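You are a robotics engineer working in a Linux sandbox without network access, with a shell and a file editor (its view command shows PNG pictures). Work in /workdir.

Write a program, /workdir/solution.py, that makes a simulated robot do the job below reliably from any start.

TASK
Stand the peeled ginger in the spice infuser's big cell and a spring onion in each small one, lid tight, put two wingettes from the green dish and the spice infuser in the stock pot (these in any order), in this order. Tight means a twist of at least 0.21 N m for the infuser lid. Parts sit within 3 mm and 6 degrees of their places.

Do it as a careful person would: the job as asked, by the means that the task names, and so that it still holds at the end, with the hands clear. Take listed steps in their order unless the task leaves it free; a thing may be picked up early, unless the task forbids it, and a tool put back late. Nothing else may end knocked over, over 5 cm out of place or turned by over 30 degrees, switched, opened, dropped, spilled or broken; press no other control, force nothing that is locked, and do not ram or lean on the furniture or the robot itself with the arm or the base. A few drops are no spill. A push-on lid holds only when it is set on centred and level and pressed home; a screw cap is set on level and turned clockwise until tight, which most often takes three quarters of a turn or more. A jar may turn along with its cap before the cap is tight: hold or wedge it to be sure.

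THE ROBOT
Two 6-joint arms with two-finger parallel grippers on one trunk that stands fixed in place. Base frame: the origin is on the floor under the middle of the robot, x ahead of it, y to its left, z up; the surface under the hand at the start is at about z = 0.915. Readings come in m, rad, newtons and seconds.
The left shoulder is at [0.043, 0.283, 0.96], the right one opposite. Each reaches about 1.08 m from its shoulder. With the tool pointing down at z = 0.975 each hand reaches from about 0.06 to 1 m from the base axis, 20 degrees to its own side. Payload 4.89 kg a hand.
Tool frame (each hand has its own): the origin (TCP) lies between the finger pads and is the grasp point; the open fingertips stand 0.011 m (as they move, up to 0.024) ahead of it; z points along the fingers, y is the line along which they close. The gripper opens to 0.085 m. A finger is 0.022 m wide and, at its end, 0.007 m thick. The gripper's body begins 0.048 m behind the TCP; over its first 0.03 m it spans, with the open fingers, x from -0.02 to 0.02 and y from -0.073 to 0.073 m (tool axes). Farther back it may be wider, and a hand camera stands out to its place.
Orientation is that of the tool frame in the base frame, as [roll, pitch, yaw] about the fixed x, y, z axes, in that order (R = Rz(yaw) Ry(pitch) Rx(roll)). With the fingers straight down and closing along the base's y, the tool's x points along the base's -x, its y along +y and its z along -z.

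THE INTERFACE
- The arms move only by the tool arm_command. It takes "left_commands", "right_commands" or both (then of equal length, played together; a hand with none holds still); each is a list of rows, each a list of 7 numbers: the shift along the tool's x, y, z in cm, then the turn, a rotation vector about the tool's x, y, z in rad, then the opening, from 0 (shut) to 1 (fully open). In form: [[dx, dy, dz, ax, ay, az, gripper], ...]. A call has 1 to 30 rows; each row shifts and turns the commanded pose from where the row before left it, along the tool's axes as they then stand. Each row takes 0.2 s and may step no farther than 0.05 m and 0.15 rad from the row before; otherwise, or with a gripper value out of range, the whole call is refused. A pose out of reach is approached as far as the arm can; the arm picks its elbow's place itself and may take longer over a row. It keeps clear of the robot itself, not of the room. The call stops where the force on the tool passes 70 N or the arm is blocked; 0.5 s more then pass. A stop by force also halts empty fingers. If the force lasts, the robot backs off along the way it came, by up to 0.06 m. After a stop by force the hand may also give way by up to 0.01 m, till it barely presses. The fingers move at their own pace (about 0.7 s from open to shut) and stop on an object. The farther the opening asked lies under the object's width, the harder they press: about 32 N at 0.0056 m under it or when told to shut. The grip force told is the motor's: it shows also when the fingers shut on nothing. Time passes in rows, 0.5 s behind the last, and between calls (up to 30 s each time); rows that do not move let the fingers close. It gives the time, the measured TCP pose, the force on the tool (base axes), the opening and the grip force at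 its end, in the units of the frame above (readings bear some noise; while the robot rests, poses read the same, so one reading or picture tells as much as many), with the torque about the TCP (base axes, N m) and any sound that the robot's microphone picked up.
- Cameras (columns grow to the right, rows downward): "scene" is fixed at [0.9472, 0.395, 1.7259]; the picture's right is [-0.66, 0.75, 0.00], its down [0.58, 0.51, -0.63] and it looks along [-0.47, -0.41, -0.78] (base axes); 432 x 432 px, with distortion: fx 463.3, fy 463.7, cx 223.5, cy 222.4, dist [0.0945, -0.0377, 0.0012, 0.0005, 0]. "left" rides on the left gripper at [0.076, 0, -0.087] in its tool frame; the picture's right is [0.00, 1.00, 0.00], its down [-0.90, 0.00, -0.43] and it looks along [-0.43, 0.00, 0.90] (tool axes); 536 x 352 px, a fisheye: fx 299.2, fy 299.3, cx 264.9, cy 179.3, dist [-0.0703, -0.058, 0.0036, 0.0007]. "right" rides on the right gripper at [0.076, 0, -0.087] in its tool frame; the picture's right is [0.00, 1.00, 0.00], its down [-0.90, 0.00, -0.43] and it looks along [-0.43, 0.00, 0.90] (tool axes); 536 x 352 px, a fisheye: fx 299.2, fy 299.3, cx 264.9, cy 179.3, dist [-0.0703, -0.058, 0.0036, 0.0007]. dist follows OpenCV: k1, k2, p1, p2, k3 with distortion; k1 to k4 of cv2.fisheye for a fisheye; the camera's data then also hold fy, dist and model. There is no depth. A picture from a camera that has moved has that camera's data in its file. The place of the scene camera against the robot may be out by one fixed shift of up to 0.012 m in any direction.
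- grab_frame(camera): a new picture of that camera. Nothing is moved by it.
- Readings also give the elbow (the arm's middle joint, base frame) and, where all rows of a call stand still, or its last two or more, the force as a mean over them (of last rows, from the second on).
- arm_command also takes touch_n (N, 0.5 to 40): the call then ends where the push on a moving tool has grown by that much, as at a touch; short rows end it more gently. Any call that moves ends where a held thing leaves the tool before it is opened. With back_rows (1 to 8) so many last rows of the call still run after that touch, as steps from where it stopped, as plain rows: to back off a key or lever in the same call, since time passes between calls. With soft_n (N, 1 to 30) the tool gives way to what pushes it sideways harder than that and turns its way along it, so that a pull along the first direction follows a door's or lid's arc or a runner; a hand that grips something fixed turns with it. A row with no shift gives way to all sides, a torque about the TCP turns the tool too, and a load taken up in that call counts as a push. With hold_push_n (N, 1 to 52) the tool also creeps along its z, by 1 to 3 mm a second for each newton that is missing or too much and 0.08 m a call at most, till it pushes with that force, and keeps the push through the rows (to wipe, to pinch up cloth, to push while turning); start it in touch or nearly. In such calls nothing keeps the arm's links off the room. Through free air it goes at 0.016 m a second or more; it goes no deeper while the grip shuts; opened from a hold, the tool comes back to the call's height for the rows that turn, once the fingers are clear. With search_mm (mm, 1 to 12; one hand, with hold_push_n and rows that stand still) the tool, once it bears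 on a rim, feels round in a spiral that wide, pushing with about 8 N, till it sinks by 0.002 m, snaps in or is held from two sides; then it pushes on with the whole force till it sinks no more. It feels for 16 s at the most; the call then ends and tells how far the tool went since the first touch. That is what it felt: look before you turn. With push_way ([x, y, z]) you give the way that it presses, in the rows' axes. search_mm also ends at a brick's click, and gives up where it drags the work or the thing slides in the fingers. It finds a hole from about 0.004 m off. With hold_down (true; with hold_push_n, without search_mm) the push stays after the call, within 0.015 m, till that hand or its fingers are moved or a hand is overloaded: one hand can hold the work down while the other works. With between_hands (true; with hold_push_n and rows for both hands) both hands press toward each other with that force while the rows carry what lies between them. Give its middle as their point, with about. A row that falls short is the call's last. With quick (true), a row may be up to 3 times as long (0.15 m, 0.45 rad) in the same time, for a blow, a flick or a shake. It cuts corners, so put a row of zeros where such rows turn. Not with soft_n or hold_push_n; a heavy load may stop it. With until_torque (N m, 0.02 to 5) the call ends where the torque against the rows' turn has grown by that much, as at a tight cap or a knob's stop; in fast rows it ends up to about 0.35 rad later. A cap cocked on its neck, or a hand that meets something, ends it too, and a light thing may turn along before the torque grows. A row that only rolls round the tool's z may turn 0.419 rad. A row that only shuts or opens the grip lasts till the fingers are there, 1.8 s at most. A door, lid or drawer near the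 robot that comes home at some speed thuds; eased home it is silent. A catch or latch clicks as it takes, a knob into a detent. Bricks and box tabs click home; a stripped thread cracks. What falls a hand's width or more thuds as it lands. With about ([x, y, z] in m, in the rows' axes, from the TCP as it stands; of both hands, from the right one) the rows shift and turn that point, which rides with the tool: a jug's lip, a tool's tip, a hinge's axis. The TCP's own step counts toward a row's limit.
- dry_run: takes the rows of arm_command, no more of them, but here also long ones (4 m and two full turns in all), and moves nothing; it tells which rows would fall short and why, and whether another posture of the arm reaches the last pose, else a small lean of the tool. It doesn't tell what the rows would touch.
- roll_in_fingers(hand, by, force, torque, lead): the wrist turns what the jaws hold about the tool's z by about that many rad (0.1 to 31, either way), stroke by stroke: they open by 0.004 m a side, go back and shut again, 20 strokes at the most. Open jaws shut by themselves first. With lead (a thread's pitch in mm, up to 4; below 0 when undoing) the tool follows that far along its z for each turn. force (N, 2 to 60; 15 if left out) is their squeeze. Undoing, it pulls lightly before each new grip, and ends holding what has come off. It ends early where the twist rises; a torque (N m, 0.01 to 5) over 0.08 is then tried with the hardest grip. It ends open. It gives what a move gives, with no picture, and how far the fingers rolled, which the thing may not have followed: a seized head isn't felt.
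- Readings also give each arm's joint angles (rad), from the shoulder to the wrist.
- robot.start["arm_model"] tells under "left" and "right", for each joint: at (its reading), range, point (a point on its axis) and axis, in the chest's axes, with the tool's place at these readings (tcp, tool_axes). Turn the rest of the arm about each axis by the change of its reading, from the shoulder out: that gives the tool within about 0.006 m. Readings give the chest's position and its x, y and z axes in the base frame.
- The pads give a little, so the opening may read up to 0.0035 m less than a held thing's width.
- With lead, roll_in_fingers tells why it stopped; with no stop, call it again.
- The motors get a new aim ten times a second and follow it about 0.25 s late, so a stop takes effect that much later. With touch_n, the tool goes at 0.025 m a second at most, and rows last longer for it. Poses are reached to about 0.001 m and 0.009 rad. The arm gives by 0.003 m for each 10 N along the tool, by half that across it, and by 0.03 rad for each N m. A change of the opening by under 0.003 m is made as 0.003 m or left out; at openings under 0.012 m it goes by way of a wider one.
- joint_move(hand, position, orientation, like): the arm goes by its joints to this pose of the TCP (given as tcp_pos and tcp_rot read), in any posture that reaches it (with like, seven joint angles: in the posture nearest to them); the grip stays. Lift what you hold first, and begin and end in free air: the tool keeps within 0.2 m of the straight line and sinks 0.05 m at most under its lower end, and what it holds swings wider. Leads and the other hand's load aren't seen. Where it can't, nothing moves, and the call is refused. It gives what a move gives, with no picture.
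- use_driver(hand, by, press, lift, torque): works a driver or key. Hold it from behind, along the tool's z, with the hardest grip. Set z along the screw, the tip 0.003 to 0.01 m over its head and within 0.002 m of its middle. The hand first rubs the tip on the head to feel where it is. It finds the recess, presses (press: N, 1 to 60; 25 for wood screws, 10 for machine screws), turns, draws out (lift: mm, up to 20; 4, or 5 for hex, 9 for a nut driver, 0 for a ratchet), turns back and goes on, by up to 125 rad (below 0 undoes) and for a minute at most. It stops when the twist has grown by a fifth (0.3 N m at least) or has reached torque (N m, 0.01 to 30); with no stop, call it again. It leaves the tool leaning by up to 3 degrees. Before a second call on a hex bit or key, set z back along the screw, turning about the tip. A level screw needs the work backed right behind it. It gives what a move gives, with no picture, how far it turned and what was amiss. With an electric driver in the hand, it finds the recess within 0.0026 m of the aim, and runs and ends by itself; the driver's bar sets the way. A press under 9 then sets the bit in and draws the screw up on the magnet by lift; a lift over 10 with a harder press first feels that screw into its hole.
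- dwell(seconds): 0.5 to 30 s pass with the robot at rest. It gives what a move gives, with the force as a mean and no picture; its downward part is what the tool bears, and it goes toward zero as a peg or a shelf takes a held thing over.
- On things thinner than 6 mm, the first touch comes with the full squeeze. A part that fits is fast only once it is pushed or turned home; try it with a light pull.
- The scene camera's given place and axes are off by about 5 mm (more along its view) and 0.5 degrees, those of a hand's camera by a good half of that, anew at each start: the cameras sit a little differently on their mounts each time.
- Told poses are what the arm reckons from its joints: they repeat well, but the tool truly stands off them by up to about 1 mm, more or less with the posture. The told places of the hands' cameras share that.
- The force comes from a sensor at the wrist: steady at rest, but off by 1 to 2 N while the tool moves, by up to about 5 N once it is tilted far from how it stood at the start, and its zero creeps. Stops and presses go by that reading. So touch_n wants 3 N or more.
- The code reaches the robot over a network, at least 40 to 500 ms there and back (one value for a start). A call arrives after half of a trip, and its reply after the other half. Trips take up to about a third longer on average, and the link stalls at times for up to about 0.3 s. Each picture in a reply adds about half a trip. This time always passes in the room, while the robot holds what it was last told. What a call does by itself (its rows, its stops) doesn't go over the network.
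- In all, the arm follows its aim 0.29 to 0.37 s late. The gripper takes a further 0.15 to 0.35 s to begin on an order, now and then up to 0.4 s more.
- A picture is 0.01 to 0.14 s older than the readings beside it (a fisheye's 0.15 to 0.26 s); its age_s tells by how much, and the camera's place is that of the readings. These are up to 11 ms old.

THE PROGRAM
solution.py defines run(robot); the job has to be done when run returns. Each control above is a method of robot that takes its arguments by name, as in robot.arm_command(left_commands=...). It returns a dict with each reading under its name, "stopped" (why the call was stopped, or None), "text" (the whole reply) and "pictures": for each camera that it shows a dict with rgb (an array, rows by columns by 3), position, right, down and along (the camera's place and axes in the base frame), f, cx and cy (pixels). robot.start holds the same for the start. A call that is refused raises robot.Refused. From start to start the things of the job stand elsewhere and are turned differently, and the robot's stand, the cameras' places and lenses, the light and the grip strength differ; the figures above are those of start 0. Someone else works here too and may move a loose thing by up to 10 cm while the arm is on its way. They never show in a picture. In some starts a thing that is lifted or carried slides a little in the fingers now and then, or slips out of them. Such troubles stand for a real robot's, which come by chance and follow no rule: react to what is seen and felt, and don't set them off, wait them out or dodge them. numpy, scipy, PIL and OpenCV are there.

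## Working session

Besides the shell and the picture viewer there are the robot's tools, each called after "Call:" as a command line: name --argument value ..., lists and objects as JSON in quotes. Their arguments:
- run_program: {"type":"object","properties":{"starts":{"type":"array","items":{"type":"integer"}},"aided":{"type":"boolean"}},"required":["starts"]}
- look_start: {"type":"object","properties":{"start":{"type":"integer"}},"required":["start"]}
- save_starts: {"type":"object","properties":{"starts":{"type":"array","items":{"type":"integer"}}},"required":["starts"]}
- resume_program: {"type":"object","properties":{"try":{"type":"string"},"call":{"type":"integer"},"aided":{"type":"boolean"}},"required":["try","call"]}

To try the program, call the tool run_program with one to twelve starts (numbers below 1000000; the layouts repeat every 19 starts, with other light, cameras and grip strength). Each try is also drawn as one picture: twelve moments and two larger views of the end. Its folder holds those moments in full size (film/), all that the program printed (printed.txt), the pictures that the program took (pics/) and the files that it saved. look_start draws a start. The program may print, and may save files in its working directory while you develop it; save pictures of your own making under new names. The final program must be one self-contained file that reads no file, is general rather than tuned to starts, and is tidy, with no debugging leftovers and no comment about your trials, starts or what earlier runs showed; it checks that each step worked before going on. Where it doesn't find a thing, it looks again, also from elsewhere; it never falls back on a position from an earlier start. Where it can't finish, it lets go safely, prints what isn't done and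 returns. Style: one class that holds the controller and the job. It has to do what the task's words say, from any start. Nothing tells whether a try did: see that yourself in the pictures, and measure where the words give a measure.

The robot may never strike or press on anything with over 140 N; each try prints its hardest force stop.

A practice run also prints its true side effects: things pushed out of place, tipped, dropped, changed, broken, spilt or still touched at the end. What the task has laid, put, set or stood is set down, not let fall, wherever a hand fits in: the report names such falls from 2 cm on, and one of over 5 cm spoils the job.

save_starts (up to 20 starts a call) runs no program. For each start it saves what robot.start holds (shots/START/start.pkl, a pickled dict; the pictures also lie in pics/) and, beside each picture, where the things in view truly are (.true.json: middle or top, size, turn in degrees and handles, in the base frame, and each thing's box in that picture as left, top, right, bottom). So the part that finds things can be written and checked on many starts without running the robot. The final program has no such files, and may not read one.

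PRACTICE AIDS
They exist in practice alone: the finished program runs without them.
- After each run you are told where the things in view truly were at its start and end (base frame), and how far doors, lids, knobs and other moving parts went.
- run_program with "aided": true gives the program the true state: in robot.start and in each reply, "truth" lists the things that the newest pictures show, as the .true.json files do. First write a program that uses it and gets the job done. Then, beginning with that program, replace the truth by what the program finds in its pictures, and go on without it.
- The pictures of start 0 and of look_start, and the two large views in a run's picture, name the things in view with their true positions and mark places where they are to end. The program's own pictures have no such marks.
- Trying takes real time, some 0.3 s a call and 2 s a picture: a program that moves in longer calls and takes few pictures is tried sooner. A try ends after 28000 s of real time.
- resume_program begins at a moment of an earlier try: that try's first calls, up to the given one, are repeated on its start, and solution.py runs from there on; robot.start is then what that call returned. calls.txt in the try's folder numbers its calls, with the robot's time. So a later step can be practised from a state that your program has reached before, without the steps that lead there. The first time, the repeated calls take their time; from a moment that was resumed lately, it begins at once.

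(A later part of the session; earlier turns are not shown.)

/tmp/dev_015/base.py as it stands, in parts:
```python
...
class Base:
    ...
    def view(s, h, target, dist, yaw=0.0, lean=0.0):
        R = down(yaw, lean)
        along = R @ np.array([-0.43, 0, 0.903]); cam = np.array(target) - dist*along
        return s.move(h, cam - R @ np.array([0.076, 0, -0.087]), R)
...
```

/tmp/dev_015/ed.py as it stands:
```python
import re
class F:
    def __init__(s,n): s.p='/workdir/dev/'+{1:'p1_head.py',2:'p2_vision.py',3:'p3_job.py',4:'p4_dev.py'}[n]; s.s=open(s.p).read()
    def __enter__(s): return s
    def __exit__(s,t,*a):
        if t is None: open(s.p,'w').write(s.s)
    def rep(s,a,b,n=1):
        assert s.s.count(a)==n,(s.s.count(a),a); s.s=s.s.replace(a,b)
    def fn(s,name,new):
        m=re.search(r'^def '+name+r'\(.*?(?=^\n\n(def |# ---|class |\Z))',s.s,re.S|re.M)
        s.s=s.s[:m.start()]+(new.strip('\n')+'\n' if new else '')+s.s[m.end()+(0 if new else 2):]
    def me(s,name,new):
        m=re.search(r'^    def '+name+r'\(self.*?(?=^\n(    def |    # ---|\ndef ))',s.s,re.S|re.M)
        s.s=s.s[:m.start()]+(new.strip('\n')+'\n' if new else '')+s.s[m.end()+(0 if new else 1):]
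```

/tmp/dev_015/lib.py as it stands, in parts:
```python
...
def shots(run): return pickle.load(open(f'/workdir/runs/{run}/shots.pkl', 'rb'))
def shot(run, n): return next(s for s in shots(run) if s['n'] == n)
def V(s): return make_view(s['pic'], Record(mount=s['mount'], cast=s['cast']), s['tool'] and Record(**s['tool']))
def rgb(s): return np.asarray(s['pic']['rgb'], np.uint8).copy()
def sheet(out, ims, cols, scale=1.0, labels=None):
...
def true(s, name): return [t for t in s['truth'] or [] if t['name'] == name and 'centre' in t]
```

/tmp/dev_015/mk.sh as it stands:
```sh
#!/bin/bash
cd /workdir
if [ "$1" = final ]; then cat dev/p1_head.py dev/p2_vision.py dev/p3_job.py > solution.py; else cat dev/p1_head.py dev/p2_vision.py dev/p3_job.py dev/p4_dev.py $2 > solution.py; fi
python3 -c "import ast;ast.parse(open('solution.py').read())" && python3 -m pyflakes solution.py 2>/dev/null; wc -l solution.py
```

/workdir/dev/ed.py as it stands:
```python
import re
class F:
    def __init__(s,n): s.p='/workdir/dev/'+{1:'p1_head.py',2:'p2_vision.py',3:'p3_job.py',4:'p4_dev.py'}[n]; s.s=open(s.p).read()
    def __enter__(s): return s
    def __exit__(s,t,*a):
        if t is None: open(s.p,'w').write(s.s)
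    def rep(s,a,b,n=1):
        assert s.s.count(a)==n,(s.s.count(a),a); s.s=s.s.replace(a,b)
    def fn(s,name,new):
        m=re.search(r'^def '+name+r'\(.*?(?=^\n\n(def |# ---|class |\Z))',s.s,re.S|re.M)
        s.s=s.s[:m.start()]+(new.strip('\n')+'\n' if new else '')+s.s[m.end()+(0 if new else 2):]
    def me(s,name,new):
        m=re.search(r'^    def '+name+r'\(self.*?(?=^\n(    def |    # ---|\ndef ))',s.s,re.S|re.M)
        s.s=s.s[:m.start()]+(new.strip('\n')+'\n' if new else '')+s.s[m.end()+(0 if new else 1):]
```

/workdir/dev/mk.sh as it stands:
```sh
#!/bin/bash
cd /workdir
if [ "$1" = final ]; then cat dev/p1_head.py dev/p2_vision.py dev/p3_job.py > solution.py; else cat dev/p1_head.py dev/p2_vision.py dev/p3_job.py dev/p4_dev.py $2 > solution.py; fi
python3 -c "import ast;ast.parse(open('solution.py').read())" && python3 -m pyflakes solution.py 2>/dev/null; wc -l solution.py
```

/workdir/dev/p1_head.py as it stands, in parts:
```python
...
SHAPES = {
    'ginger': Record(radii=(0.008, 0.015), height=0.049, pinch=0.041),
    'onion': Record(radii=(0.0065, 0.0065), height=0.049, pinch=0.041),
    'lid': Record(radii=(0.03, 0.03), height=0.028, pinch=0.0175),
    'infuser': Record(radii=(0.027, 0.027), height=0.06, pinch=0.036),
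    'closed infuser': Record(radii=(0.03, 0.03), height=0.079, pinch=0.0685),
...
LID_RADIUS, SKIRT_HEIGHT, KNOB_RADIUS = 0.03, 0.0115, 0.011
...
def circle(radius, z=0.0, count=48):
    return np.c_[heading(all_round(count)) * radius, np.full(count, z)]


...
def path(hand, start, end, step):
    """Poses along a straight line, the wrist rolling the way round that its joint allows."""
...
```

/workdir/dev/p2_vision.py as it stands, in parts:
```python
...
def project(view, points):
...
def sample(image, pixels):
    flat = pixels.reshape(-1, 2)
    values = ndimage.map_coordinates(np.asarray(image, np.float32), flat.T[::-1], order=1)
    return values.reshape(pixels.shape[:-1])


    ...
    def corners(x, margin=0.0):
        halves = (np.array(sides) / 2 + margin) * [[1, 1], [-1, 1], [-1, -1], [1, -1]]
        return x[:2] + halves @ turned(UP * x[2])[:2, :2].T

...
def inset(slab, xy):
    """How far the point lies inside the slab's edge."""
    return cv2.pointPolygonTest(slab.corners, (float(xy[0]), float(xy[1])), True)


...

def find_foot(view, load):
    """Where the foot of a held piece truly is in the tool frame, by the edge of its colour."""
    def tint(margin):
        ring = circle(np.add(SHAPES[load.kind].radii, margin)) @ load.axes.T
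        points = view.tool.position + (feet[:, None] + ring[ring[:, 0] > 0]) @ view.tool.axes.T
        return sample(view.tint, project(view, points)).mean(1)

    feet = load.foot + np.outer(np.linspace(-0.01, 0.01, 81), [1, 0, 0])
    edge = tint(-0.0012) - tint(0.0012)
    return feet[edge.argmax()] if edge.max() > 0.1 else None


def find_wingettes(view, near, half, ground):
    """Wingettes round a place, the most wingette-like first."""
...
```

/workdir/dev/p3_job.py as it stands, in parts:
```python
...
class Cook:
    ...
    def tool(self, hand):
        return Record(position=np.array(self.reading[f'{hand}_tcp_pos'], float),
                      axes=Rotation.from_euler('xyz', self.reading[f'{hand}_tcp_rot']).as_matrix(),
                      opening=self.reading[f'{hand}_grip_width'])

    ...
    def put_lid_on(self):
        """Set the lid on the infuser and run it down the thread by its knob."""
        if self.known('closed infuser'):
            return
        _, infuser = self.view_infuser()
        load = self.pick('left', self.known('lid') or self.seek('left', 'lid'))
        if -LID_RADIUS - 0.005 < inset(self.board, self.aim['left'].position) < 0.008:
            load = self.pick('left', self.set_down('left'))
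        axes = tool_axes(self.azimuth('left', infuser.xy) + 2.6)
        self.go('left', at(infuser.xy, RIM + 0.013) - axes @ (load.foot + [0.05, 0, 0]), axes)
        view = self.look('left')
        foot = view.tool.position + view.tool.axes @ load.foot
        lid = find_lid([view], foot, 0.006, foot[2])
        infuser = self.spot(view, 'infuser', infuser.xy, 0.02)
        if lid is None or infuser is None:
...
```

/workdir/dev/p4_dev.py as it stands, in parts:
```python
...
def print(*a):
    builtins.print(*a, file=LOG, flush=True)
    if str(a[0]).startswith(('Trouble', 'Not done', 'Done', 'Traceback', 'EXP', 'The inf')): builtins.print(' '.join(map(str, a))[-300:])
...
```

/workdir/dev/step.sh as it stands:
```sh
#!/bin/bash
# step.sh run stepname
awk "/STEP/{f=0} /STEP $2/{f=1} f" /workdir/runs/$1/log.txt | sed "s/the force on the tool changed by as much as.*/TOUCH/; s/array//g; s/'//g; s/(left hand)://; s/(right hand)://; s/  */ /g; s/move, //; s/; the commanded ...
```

```bash
cd /workdir && bash dev/step.sh 016_start26 fill_infuser | grep -B9 -A1 "^Trouble" | head -30; bash dev/step.sh 016_start26 put_lid_on | grep -B12 -A1 "^Trouble" | head -30;  bash dev/step.sh 016_start28 put_lid_on | grep -B12 -A1 "^Trouble" | head -30
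```

```text
[94 210s] left [rise] 1 {} off [.1 .3 .4] z 1.0387 F [.1 .1 -.6] w .0128 9.5 
[95 212s] left [seat] 18 {touch_n: 3} off [-.1 -.2 34.4] z 1.0344 F [.1 -.6 .5] w .0128 9.3 row 8 TOUCH
[96 213s] left [rise] 1 {} off [-.1 -.2 .3] z 1.0387 F [-.1 .1 -.4] w .0128 9.1 
[97 216s] left [seat] 18 {touch_n: 3} off [-.2 -.3 34.2] z 1.0342 F [.2 .3 .3] w .0128 9.0 row 8 TOUCH
[98 217s] left [rise] 1 {} off [ .2 -.4 .3] z 1.0385 F [.4 .1 .0] w .0128 9.4 
[99 219s] left [seat] 18 {touch_n: 3} off [-.1 -.1 34.3] z 1.0343 F [.0 -.3 .5] w .0128 9.1 row 7 TOUCH
[100 220s] left [rise] 1 {} off [-.3 -.2 .1] z 1.0384 F [-.5 -.5 .2] w .0128 9.2 
[101 222s] left [seat] 18 {touch_n: 3} off [ . .2 34.4] z 1.0344 F [.2 .2 .9] w .0128 8.8 row 8 TOUCH
[102 223s] left [rise] 1 {} off [-.1 .1 .1] z 1.0385 F [-.5 .1 -.3] w .0128 9.3 
Trouble: the onion does not go into its place.
[103 224s] choose set_down left [ .4693 -.0924 .9801] 1.0471975511965976 [. .] cost .9 gap .0455 .0s
[122 270s] left [go] 1 {} off [ .1 -.8 -.2] z 1.0239 F [-.4 .3 -.4] w .0852 .2 
[123 270s] spot infuser [ .4699 -.0009] yaw -2 {rim: .9825 dividers: .8021} err [-.1 .1] true z .945 yaw -1.0 tilt 0
 cells [.5 -3 .96 .2 0 .92 .5 0 .93 .4 0 .92]
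[123 270s] choose plan_grasp left [.6105 .2987 .9643] .0 [. .] cost .0 gap .2296 .0s
[125 273s] spot lid [.6083 .2991] yaw 0 {score: .4261} err [ .3 -.9] true z .935 yaw 161.0 tilt 13
[125 273s] choose plan_grasp left [.6083 .2991 .9643] .0 [. .] cost .0 gap .2317 .0s
[126 278s] left [lower] 20 {touch_n: 4} off [ .1 .5 -.5] z .9638 F [-.4 .2 .0] w .046 .0 
[127 281s] left [set_fingers] 1 {} off [ .1 .4 -.3] z .9639 F [.3 .1 -.1] w .022 29.0 
[129 286s] spot infuser [ .4696 -.0011] yaw -2 {rim: .8157 dividers: .9203} err [-.4 -.1] true z .945 yaw -1.0 tilt 0
[129 286s] seat foot [ 2.653 -1.2453 40.9138]
[130 290s] left [seat] 24 {touch_n: 3} off [-.2 .1 14.8] z 1.0237 F [-.1 .5 .2] w .022 30.1 row 16 TOUCH
[131 291s] left [rise] 1 {} off [-.3 .2 .1] z 1.0278 F [-.1 .0 -.7] w .022 30.5 
Trouble: the lid does not go into its place.
[132 292s] choose set_down left [.4685 .092  .9559] 1.9634954084936211 [. .] cost .91 gap .0341 .0s
[94 231s] STEP put_lid_on
[95 233s] left [go] 1 {} off [.6 . .2] z 1.0243 F [-.4 .2 .3] w .0853 .1 
[96 233s] spot infuser [ .581  -.0006] yaw -1 {rim: .9728 dividers: .773} err [ . -.6] true z .945 yaw -1.0 tilt 0
 cells [1.4 1 .97 .4 0 .94 .5 0 .92 .5 0 .94]
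[96 233s] choose plan_grasp left [.7149 .2393 .9643] .0 [. .] cost .02 gap .1891 .0s
[98 237s] spot lid [.7142 .2394] yaw 0 {score: .4815} err [ .2 -.6] true z .937 yaw -155.0 tilt 0
[98 237s] choose plan_grasp left [.7142 .2394 .9643] .0 [. .] cost .0 gap .1888 .0s
[99 242s] left [lower] 20 {touch_n: 4} off [ .9 -.4 .2] z .9645 F [-.2 -.1 .4] w .0464 .1 
[100 244s] left [set_fingers] 1 {} off [ .7 -.4 .3] z .9646 F [-.2 -.2 .5] w .0216 39.9 
[101 246s] left [go] 22 {} off [159.8 197.7 -1.1] z 1.0275 F [-.2 -.3 .0] w .0 32.1 row 6 the held thing left the tool
Trouble: stopped in row 6 the held thing left the tool
[102 247s] left [set_fingers] 1 {} off [-.1 -.1 .2] z 1.0277 F [-.1 -.1 -.3] w .016 .0 
[105 250s] spot lid [.715  .2497] yaw 0 {score: .4493} err [ 1. -1.3] true z .936 yaw -152.0 tilt 14
[108 259s] spot infuser [ .581  -.0003] yaw -1 {rim: .9649 dividers: .8203} err [-. -.3] true z .945 yaw -1.0 tilt 0
 cells [1.3 2 .97 .5 0 .93 .5 0 .9 .6 0 .95]
[108 259s] choose plan_grasp left [.715  .2497 .9643] .0 [. .] cost .02 gap .1972 .0s
[110 262s] spot lid [.714  .2489] yaw 0 {score: .4044} err [ . -2.1] true z .936 yaw -152.0 tilt 14
[110 262s] choose plan_grasp left [.714  .2489 .9643] .0 [. .] cost .0 gap .196 .0s
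[111 268s] left [lower] 20 {touch_n: 4} off [ .6 .7 -.4] z .9639 F [.0 .0 .2] w .046 .0 
[112 270s] left [set_fingers] 1 {} off [ .6 .7 -.1] z .9641 F [-.1 .2 .9] w .0216 39.8 
[114 275s] spot infuser [ .5808 -.0001] yaw -1 {rim: .8371 dividers: .8606} err [-.2 -.1] true z .945 yaw -1.0 tilt 0
[114 275s] seat foot [ 5.3631 -1.687 41.1402]
[115 280s] left [seat] 23 {touch_n: 3} off [-.1 .3 13.3] z 1.0224 F [.0 -.1 .0] w .0216 40.1 row 16 TOUCH
[116 281s] left [rise] 1 {} off [-.4 .3 .3] z 1.0267 F [-.4 -.2 -.7] w .0216 39.7 
Trouble: the lid does not go into its place.
[117 282s] choose set_down left [.5776 .0943 .9561] 1.9634954084936211 [. .] cost .92 gap .0331 .0s
```

```bash
cd /workdir && bash dev/step.sh 016_start26 fill_infuser | grep -A14 "^\[72 " | head -16; python3 - <<'EOF'
exec(open('/workdir/dev/lib.py').read())
for run,n in (('016_start26',125),('016_start28',110)):
    st=pickle.load(open(f'runs/{run}/states.pkl','rb')); b=pickle.loads(st[max(st)])['board']; s=shot(run,n); L=true(s,'infuser lid')[0]; print(inset(b,L['centre']),b.corners.tolist(),L,true(s,'small white board'))
s=[s for s in shots('016_start26') if 76<s['n']<84][0]; print(s['n'],true(s,'spring onion piece'),s['tool'])
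sheet('/tmp/s.png',[rgb(s),rgb(shot('016_start26',125))],2,1.0)
EOF
```

```text
0.010029453679529274 [[0.7260072231292725, 0.3100182116031647], [0.5960071682929993, 0.31003060936927795], [0.5959900617599487, 0.13003061711788177], [0.7259900569915771, 0.1300182342529297]] {'name': 'infuser lid', 'centre': [0.608, 0.3, 0.935], 'size': [0.061, 0.061, 0.028], 'yaw': 161.0, 'tilt': 13, 'foot_top_z': [0.913, 0.958]} [{'name': 'small white board', 'centre': [0.66, 0.225, 0.919], 'size': [0.18, 0.13, 0.008], 'yaw': -90.0, 'tilt': 0, 'foot_top_z': [0.915, 0.923]}]
0.014001263848597269 [[0.829998791217804, 0.26800063252449036], [0.6999987959861755, 0.26800116896629333], [0.6999980211257935, 0.08800116926431656], [0.8299980163574219, 0.08800061792135239]] {'name': 'infuser lid', 'centre': [0.714, 0.251, 0.936], 'size': [0.061, 0.061, 0.028], 'yaw': -152.0, 'tilt': 14, 'foot_top_z': [0.914, 0.959]} [{'name': 'small white board', 'centre': [0.76, 0.175, 0.919], 'size': [0.18, 0.13, 0.008], 'yaw': -90.0, 'tilt': 0, 'foot_top_z': [0.915, 0.923]}]
80 [{'name': 'spring onion piece', 'centre': [0.488, 0.031, 1.009], 'size': [0.013, 0.013, 0.049], 'yaw': -44.0, 'tilt': 1, 'foot_top_z': [0.984, 1.033]}, {'name': 'spring onion piece', 'centre': [0.486, -0.001, 0.943], 'size': [0.013, 0.013, 0.049], 'yaw': -169.0, 'tilt': 0, 'foot_top_z': [0.919, 0.968]}, {'name': 'spring onion piece', 'centre': [0.477, -0.015, 0.943], 'size': [0.013, 0.013, 0.049], 'yaw': -146.0, 'tilt': 0, 'foot_top_z': [0.919, 0.968]}] {'position': array([0.4902, 0.0331, 1.0497]), 'axes': array([[-0.5152, -0.8571,  0.0022],
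       [-0.8571,  0.5152,  0.0068],
       [-0.007 ,  0.0016, -1.    ]]), 'opening': 0.0128}
```

View /tmp/s.png

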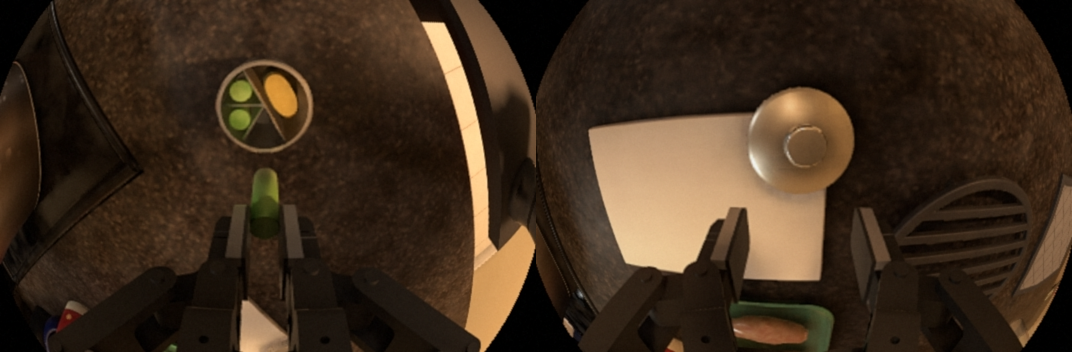

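```bash
cd /workdir && bash dev/step.sh 016_start26 fill_infuser | grep -A12 "^\[76 " | head -14;  bash dev/step.sh 016_start26 fill_infuser | grep -A22 "^\[103 " | grep -v "set_fing"; python3 - <<'EOF'
exec(open('/workdir/dev/lib.py').read())
for s in shots('016_start26'):
    if 74<s['n']<122: print(s['n'],[(t['centre'],t['tilt']) for t in true(s,'spring onion piece')][:1],s['tool']['position'])
EOF
```

```text
[76 175s] spot onion [.624  .2084] yaw 14 {misfit: .0006} err [2. 1.4] true z .947 yaw -90.0 tilt 0
[76 175s] choose plan_grasp left [.624  .2084 .988 ] .2364026174110689 [. .] cost .02 gap .0377 .0s
[77 180s] left [lower] 20 {touch_n: 4} off [ .5 -.8 .1] z .9881 F [-.1 .0 -.2] w .0376 .0 
[78 181s] left [set_fingers] 1 {} off [ .4 -.7 .1] z .9881 F [-.5 .1 .2] w .0128 9.4 
[80 185s] spot infuser [ .4691 -.0013] yaw -2 {rim: .9925 dividers: .8291} err [ .1 -.3] true z .945 yaw -1.0 tilt 0
[80 185s] seat foot [-2.75 . 65.1 ]
[81 190s] left [seat] 30 {touch_n: 3} off [ .1 -.5 34.4] z 1.0344 F [-.1 -.1 .4] w .0128 9.2 row 20 TOUCH
[82 191s] left [rise] 1 {} off [ .1 -.4 . ] z 1.0384 F [.0 -.3 -.2] w .0128 8.9 
[83 193s] left [seat] 18 {touch_n: 3} off [-.1 .3 34.4] z 1.0344 F [-.1 -.2 .7] w .0128 9.0 row 8 TOUCH
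[84 194s] left [rise] 1 {} off [-.1 .3 .4] z 1.0388 F [-.2 .1 -.6] w .0128 9.3 
[85 196s] left [seat] 18 {touch_n: 3} off [ .3 .1 34.4] z 1.0344 F [-.7 .1 .6] w .0128 9.5 row 7 TOUCH
[86 198s] left [rise] 1 {} off [ .3 -.1 -.2] z 1.0382 F [-.2 -.1 -.4] w .0128 9.1 
[87 200s] left [seat] 18 {touch_n: 3} off [-.1 -.1 34.2] z 1.0342 F [.2 -.2 .4] w .0128 9.5 row 7 TOUCH
[88 201s] left [rise] 1 {} off [.7 .3 .3] z 1.0385 F [.0 -.1 -.2] w .0128 9.3 
[103 224s] choose set_down left [ .4693 -.0924 .9801] 1.0471975511965976 [. .] cost .9 gap .0455 .0s
[105 230s] left [lower] 14 {touch_n: 3} off [ .4 -.2 6.3] z .9804 F [.1 -.5 .2] w .0128 9.2 row 13 TOUCH
[110 241s] spot infuser [ .4696 -.0009] yaw -2 {rim: .9825 dividers: .8218} err [-.4 .1] true z .945 yaw -1.0 tilt 0
 cells [.6 -3 .9 .1 0 .93 .4 0 .91 None]
[110 241s] choose plan_grasp left [ .4707 -.09  .98 ] 1.4874168143337463e-17 [. .] cost .0 gap .031 .0s
[112 245s] spot onion [ .468  -.0949] yaw 12 {misfit: .0003} err [. .1] true z .939 yaw -43.0 tilt 0
[112 245s] choose plan_grasp left [ .468  -.0949 .98 ] -.05563962281501664 [. .] cost .01 gap .0338 .0s
[113 250s] left [lower] 21 {touch_n: 4} off [ .5 -. -.1] z .9799 F [.0 .0 .0] w .0368 .0 
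[116 255s] spot infuser [ .4697 -.0013] yaw -1 {rim: .992 dividers: .8673} err [-.3 -.3] true z .945 yaw -1.0 tilt 0
[116 255s] seat foot [ 1.5 . 64.8]
[117 262s] left [seat] 29 {touch_n: 3} off [ .3 -.8 -.4] z .9996 F [.2 -.1 -.1] w .0128 8.6 
[121 268s] spot infuser [ .47  -.0009] yaw -2 {rim: .982 dividers: .8032} err [-. .1] true z .945 yaw -1.0 tilt 0
 cells [.3 -3 .96 .2 0 .91 .4 0 .92 .3 0 .93]
76 [([0.622, 0.207, 0.947], 0)] [0.6427 0.2113 1.0325]
80 [([0.488, 0.031, 1.009], 1)] [0.4902 0.0331 1.0497]
110 [([0.468, -0.095, 0.939], 0)] [0.5184 0.0005 1.023 ]
112 [([0.468, -0.095, 0.939], 0)] [ 0.4904 -0.0902  1.0235]
116 [([0.49, 0.033, 1.009], 1)] [0.491  0.0336 1.049 ]
121 [([0.479, 0.012, 0.943], 0)] [0.5198 0.     1.0243]
```

```bash
cd /workdir && cat dev/t_foot.py; python3 - <<'EOF'
exec(open('/workdir/dev/lib.py').read())
s=shot('016_start26',80); v=V(s); load=Record(**s['load']); im=cv2.resize(rgb(s)[150:250,215:315],None,fx=6,fy=6,interpolation=cv2.INTER_CUBIC)
for dx,c in ((-0.00275,(255,0,0)),(0.0032,(0,0,255))):
    ring=circle(0.0065)@load.axes.T; P=v.tool.position+([dx,0,0.0651]+ring[ring[:,0]>0])@v.tool.axes.T
    for p in (project(v,P)-[215,150]+0.5)*6: cv2.circle(im,tuple(np.int32(p)),1,c,-1)
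t=cv2.resize(np.uint8(np.clip(v.tint[150:250,215:315]*200,0,255)),None,fx=6,fy=6,interpolation=cv2.INTER_CUBIC)
sheet('/tmp/s.png',[np.uint8(np.clip(im*1.6,0,255)),t],2,0.8)
EOF
```

```text
exec(open('/workdir/dev/lib.py').read())
ims=[];L=[];E=[]
runs=sorted(sum([glob.glob(f'/workdir/runs/{p}*') for p in sys.argv[1:]],[]))
for r in runs:
    r=os.path.basename(r)
    for s in shots(r):
        if s['tag'].startswith('fill/') and s['load']:
            v=V(s); load=Record(**s['load']); load.foot=load.foot*[0,0,1]; t=v.tool
            T=true(s,{'ginger':'peeled ginger piece','onion':'spring onion piece'}[load.kind])
            T=max(T,key=lambda t:t['centre'][2])
            tc=(np.array(T['centre'])-t.position)@t.axes
            f=find_foot(v,load)
            if f is not None: E.append([load.kind=='onion',*(f-tc)[:2]*1000])
            print(r,s['n'],load.kind,'true',(tc*1000).round(1),T.get('tilt'),'est',None if f is None else (f*1000).round(1))
            im=cv2.resize(rgb(s),None,fx=3,fy=3,interpolation=cv2.INTER_CUBIC)
            m=cv2.resize(np.minimum(colour_of(v,load.kind),v.clear-.1),None,fx=3,fy=3)>0
            cv2.drawContours(im,cv2.findContours(np.uint8(m),cv2.RETR_LIST,cv2.CHAIN_APPROX_NONE)[0],-1,(0,120,255),1)
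            if f is not None:
                p=project(v,t.position+(f+outline(load.kind)@load.axes.T)@t.axes.T)
                for q in p: cv2.circle(im,tuple(np.int32(q*3+1.5)),0,(255,255,255),1)
            ims.append(im[140*3:265*3,232*3:298*3]);L.append(f"{r[4:]} {s['n']}")
sheet('/tmp/s.png',ims[:24],8,1,L)
E=np.array(E)
for k in (0,1): print(k,E[E[:,0]==k].mean(0),E[E[:,0]==k].std(0),np.abs(E[E[:,0]==k]).max(0))
```

View /tmp/s.png

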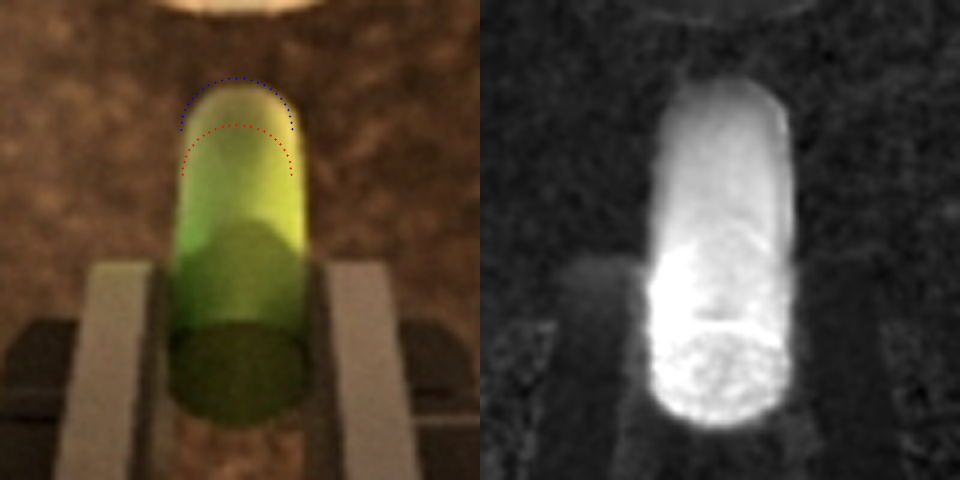

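```bash
cd /workdir && cat > /tmp/f.py <<'EOF'
exec(open('/workdir/dev/lib.py').read())
D=[]
for r in sorted(glob.glob('runs/01[3456]*')):
    for s in shots(os.path.basename(r)):
        if s['tag'].startswith('fill/') and s['load']:
            v=V(s); load=Record(**s['load']); load.foot=load.foot*[0,0,1]; t=v.tool
            T=max(true(s,{'ginger':'peeled ginger piece','onion':'spring onion piece'}[load.kind]),key=lambda t:t['centre'][2])
            D.append((v,load,((np.array(T['centre'])-t.position)@t.axes)[0],T['tilt'],r,s['n']))
def ff(view, load, w, front):
    def shade(margin):
        ring = circle(np.add(SHAPES[load.kind].radii, margin)) @ load.axes.T
        points = view.tool.position + (feet[:, None] + ring[ring[:, 0] > front*ring[:,0].max()]) @ view.tool.axes.T
        return sample(img, project(view, points)).mean(1)
    img=w[0]*view.tint+w[1]*view.warm+w[2]*view.light
    feet = load.foot + np.outer(np.linspace(-0.01, 0.01, 81), [1, 0, 0])
    edge = shade(-0.0012) - shade(0.0012)
    return feet[edge.argmax()][0],edge.max()
for w,front in (((1,0,0),0),((1,0,0),.5),((1,0,1),0),((1,0,1),.5),((1,0,.5),0),((1,0,.5),0.3),((1,-1,.5),0)):
    R=np.array([(l.kind=='onion',)+ff(v,l,w,front)+(x,) for v,l,x,*_ in D])
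    print(w,front,*[f"| {np.percentile((R[R[:,0]==k,1]-R[R[:,0]==k,3])*1000,[0,10,50,90,100]).round(1)} {R[R[:,0]==k,2].min():.2f}" for k in (0,1)])
print(len(D),max(d[3] for d in D))
EOF
python3 /tmp/f.py
```

```text
(1, 0, 0) 0 | [-1.8 -1.3 -0.6  0.3  1.5] 0.22 | [-8.7 -1.5 -0.1  1.1  2.4] 0.23
(1, 0, 0) 0.5 | [-1.7 -1.5 -0.7  0.4  1.5] 0.20 | [-2.7 -1.   0.1  1.4  7.5] 0.21
(1, 0, 1) 0 | [-1.6 -1.5 -0.7  0.3  0.8] 0.61 | [-6.6 -1.1 -0.2  0.7  2.3] 0.36
(1, 0, 1) 0.5 | [-1.8 -1.5 -0.8  0.2  0.8] 0.47 | [-1.8 -1.  -0.1  1.   5.5] 0.42
(1, 0, 0.5) 0 | [-1.6 -1.3 -0.7  0.3  0.8] 0.44 | [-6.6 -0.9 -0.1  0.8  2.6] 0.32
(1, 0, 0.5) 0.3 | [-1.6 -1.5 -0.7  0.3  0.8] 0.42 | [-6.2 -0.8 -0.1  1.   4.7] 0.26
(1, -1, 0.5) 0 | [-1.8 -1.5 -0.9  0.2  0.8] 0.40 | [-6.6 -0.9 -0.1  0.8  2.6] 0.38
112 2
```

```bash
cd /workdir && cat >> /tmp/f.py <<'EOF'
ims=[];L=[]
for v,l,x,tilt,r,n in D:
    e=[ff(v,l,w,f)[0]-x for w,f in (((1,0,1),0),((1,0,1),.5),((2,0,1),.3))]
    if np.abs(e).max()>0.002:
        print(r,n,np.array(e)*1000,x*1000); ims.append(np.uint8(np.clip(1.5*rgb(shot(r[5:],n))[130:250,225:305],0,255))); L.append(r[5:]+' %d'%n)
sheet('/tmp/s.png',ims,6,2.5,L)
EOF
sed -i 's/img=w\[0\]\*view.tint/img=w[0]*np.minimum(view.tint,0.6)/; s/((1,-1,.5),0)):/((2,0,1),0.3)):/' /tmp/f.py; python3 /tmp/f.py
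```

```text
(1, 0, 0) 0 | [-1.3 -0.7 -0.3  0.7  1.5] 0.20 | [-1.3 -0.3  0.5  1.4  3.3] 0.16
(1, 0, 0) 0.5 | [-1.3 -1.  -0.3  0.7  1.5] 0.21 | [-1.3 -0.4  0.4  1.4  8.7] 0.15
(1, 0, 1) 0 | [-1.5 -1.2 -0.4  0.4  0.8] 0.56 | [-1.6 -0.8  0.1  1.1  3.5] 0.23
(1, 0, 1) 0.5 | [-1.5 -1.4 -0.6  0.5  9.3] 0.39 | [-1.6 -0.8 -0.1  1.1  5. ] 0.40
(1, 0, 0.5) 0 | [-1.5 -1.1 -0.4  0.5  1. ] 0.42 | [-1.3 -0.6  0.1  1.2  2.2] 0.22
(1, 0, 0.5) 0.3 | [-1.5 -1.2 -0.4  0.4  1. ] 0.38 | [-1.3 -0.7  0.1  1.2  5. ] 0.18
(2, 0, 1) 0.3 | [-1.5 -1.2 -0.4  0.4  1. ] 0.77 | [-1.3 -0.7  0.1  1.2  5. ] 0.37
112 2
runs/015_start22 66 [2.0618 2.0618 2.0618] 3.1882455191967076
runs/015_start22 105 [3.4707 3.9707 3.9707] 1.0292882108211927
runs/015_start22 142 [0.0381 5.0381 5.0381] 0.7119341110914815
runs/015_start22 179 [3.1674 3.4174 3.4174] 0.33262632967537165
runs/016_start22 44 [-0.7212  9.2788 -0.7212] 0.22117774471666107
```

View /tmp/s.png

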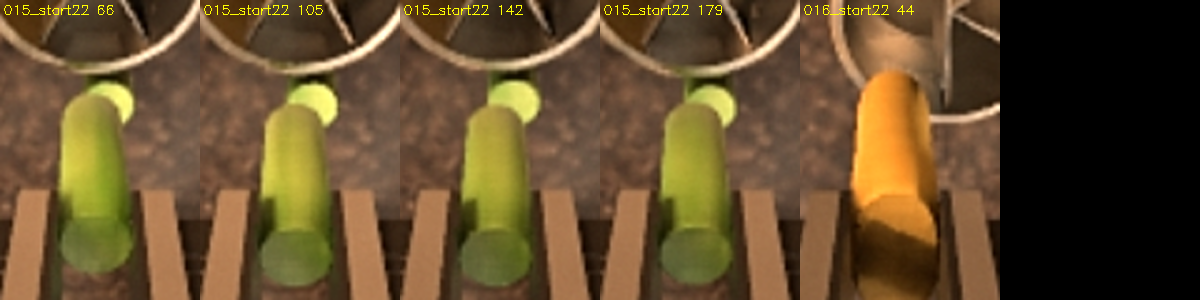

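```bash
cd /workdir && cat > /tmp/e.py <<'EOF'
exec(open('dev/ed.py').read())
with F(2) as f:
    f.fn('find_foot','''
def find_foot(view, load):
    """Where the foot of a held piece truly is in the tool frame, by its edge against the counter."""
    def shade_at(margin):
        ring = circle(np.add(SHAPES[load.kind].radii, margin)) @ load.axes.T
        points = view.tool.position + (feet[:, None] + ring[ring[:, 0] > 0]) @ view.tool.axes.T
        return sample(shade, project(view, points)).mean(1)

    shade = np.minimum(view.tint, 0.6) + view.light / 2
    feet = load.foot + np.outer(np.linspace(-0.01, 0.01, 81), [1, 0, 0])
    edge = shade_at(-0.0012) - shade_at(0.0012)
    return feet[edge.argmax()] if edge.max() > 0.12 else None
''')
with F(3) as f:
    f.rep("self.aim['left'].position) < 0.008:","self.aim['left'].position) < 0.8 * LID_RADIUS:")
EOF
python3 /tmp/e.py; cat dev/stub.py | tail -25; bash dev/mk.sh dev
```

```text
        s.look_at('right', at(s.known('pot').xy, POT_FLOOR), 0.41); return None,s.known('pot')
    def play(s,h,poses,**o):
        fs=[f.function for f in inspect.stack()[2:5]]
        st=[posture(h,*p) for p in poses]; m=max(a.stretch for a in st); r=max(abs(a.roll) for a in st)
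        th=[t for t in s.things if not(fs[:2]==['lower','pick'] and t is s.last)]
        c=np.min([clearances(h,s.balls(h),*p,th) for p in poses],0)
        if m>0.808 or r>3.0 or min(a.stretch for a in st)<0.2: print('    REACH',h,fs,round(m,3),round(r,2))
        if c.min()<0.001 and 'grip' not in fs: print('    CLEAR',h,fs,th[c.argmin()-1].kind,round(c.min(),4))
        s.aim[h].position,s.aim[h].axes=poses[-1]; return True
    def choose(s,h,options,ignore=None):
        t=time.time(); o=super().choose(h,options,ignore); f=inspect.stack()[1].function
        if o is None or (f!='look_at' and (o.cost>1 or 'stow' in f)):
            y,l=yaw_and_lean(o.axes) if o else (0,0)
            print('  ',f,h,ignore and ignore.kind,o and (o.positions[0][:2]-(s.known('pot').xy if 'stow' in f or 'pot' in f else 0),round(y,2),l,'cost',round(o.cost,2)),f'{time.time()-t:.1f}s')
        return o
if __name__=='__main__':
  for i in map(int,sys.argv[1:]):
    s=Stub(i); print(i,s.known('pot').xy)
    try:
        s.bring_infuser()
        for k in ('ginger','onion','onion','onion','lid'):
            s.pick('left',s.known(k)); s.go('left',at(s.bench,1.047),tool_axes(0)); s.load['left']=None
        inf=s.known('infuser'); s.forget(inf); s.note(make_thing('closed infuser',inf.foot,np.eye(3)))
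        s.stow_wingettes(); s.stow_infuser(); s.free_hands()
    except RuntimeError as e: print('  FAIL',e)
1540 solution.py
```

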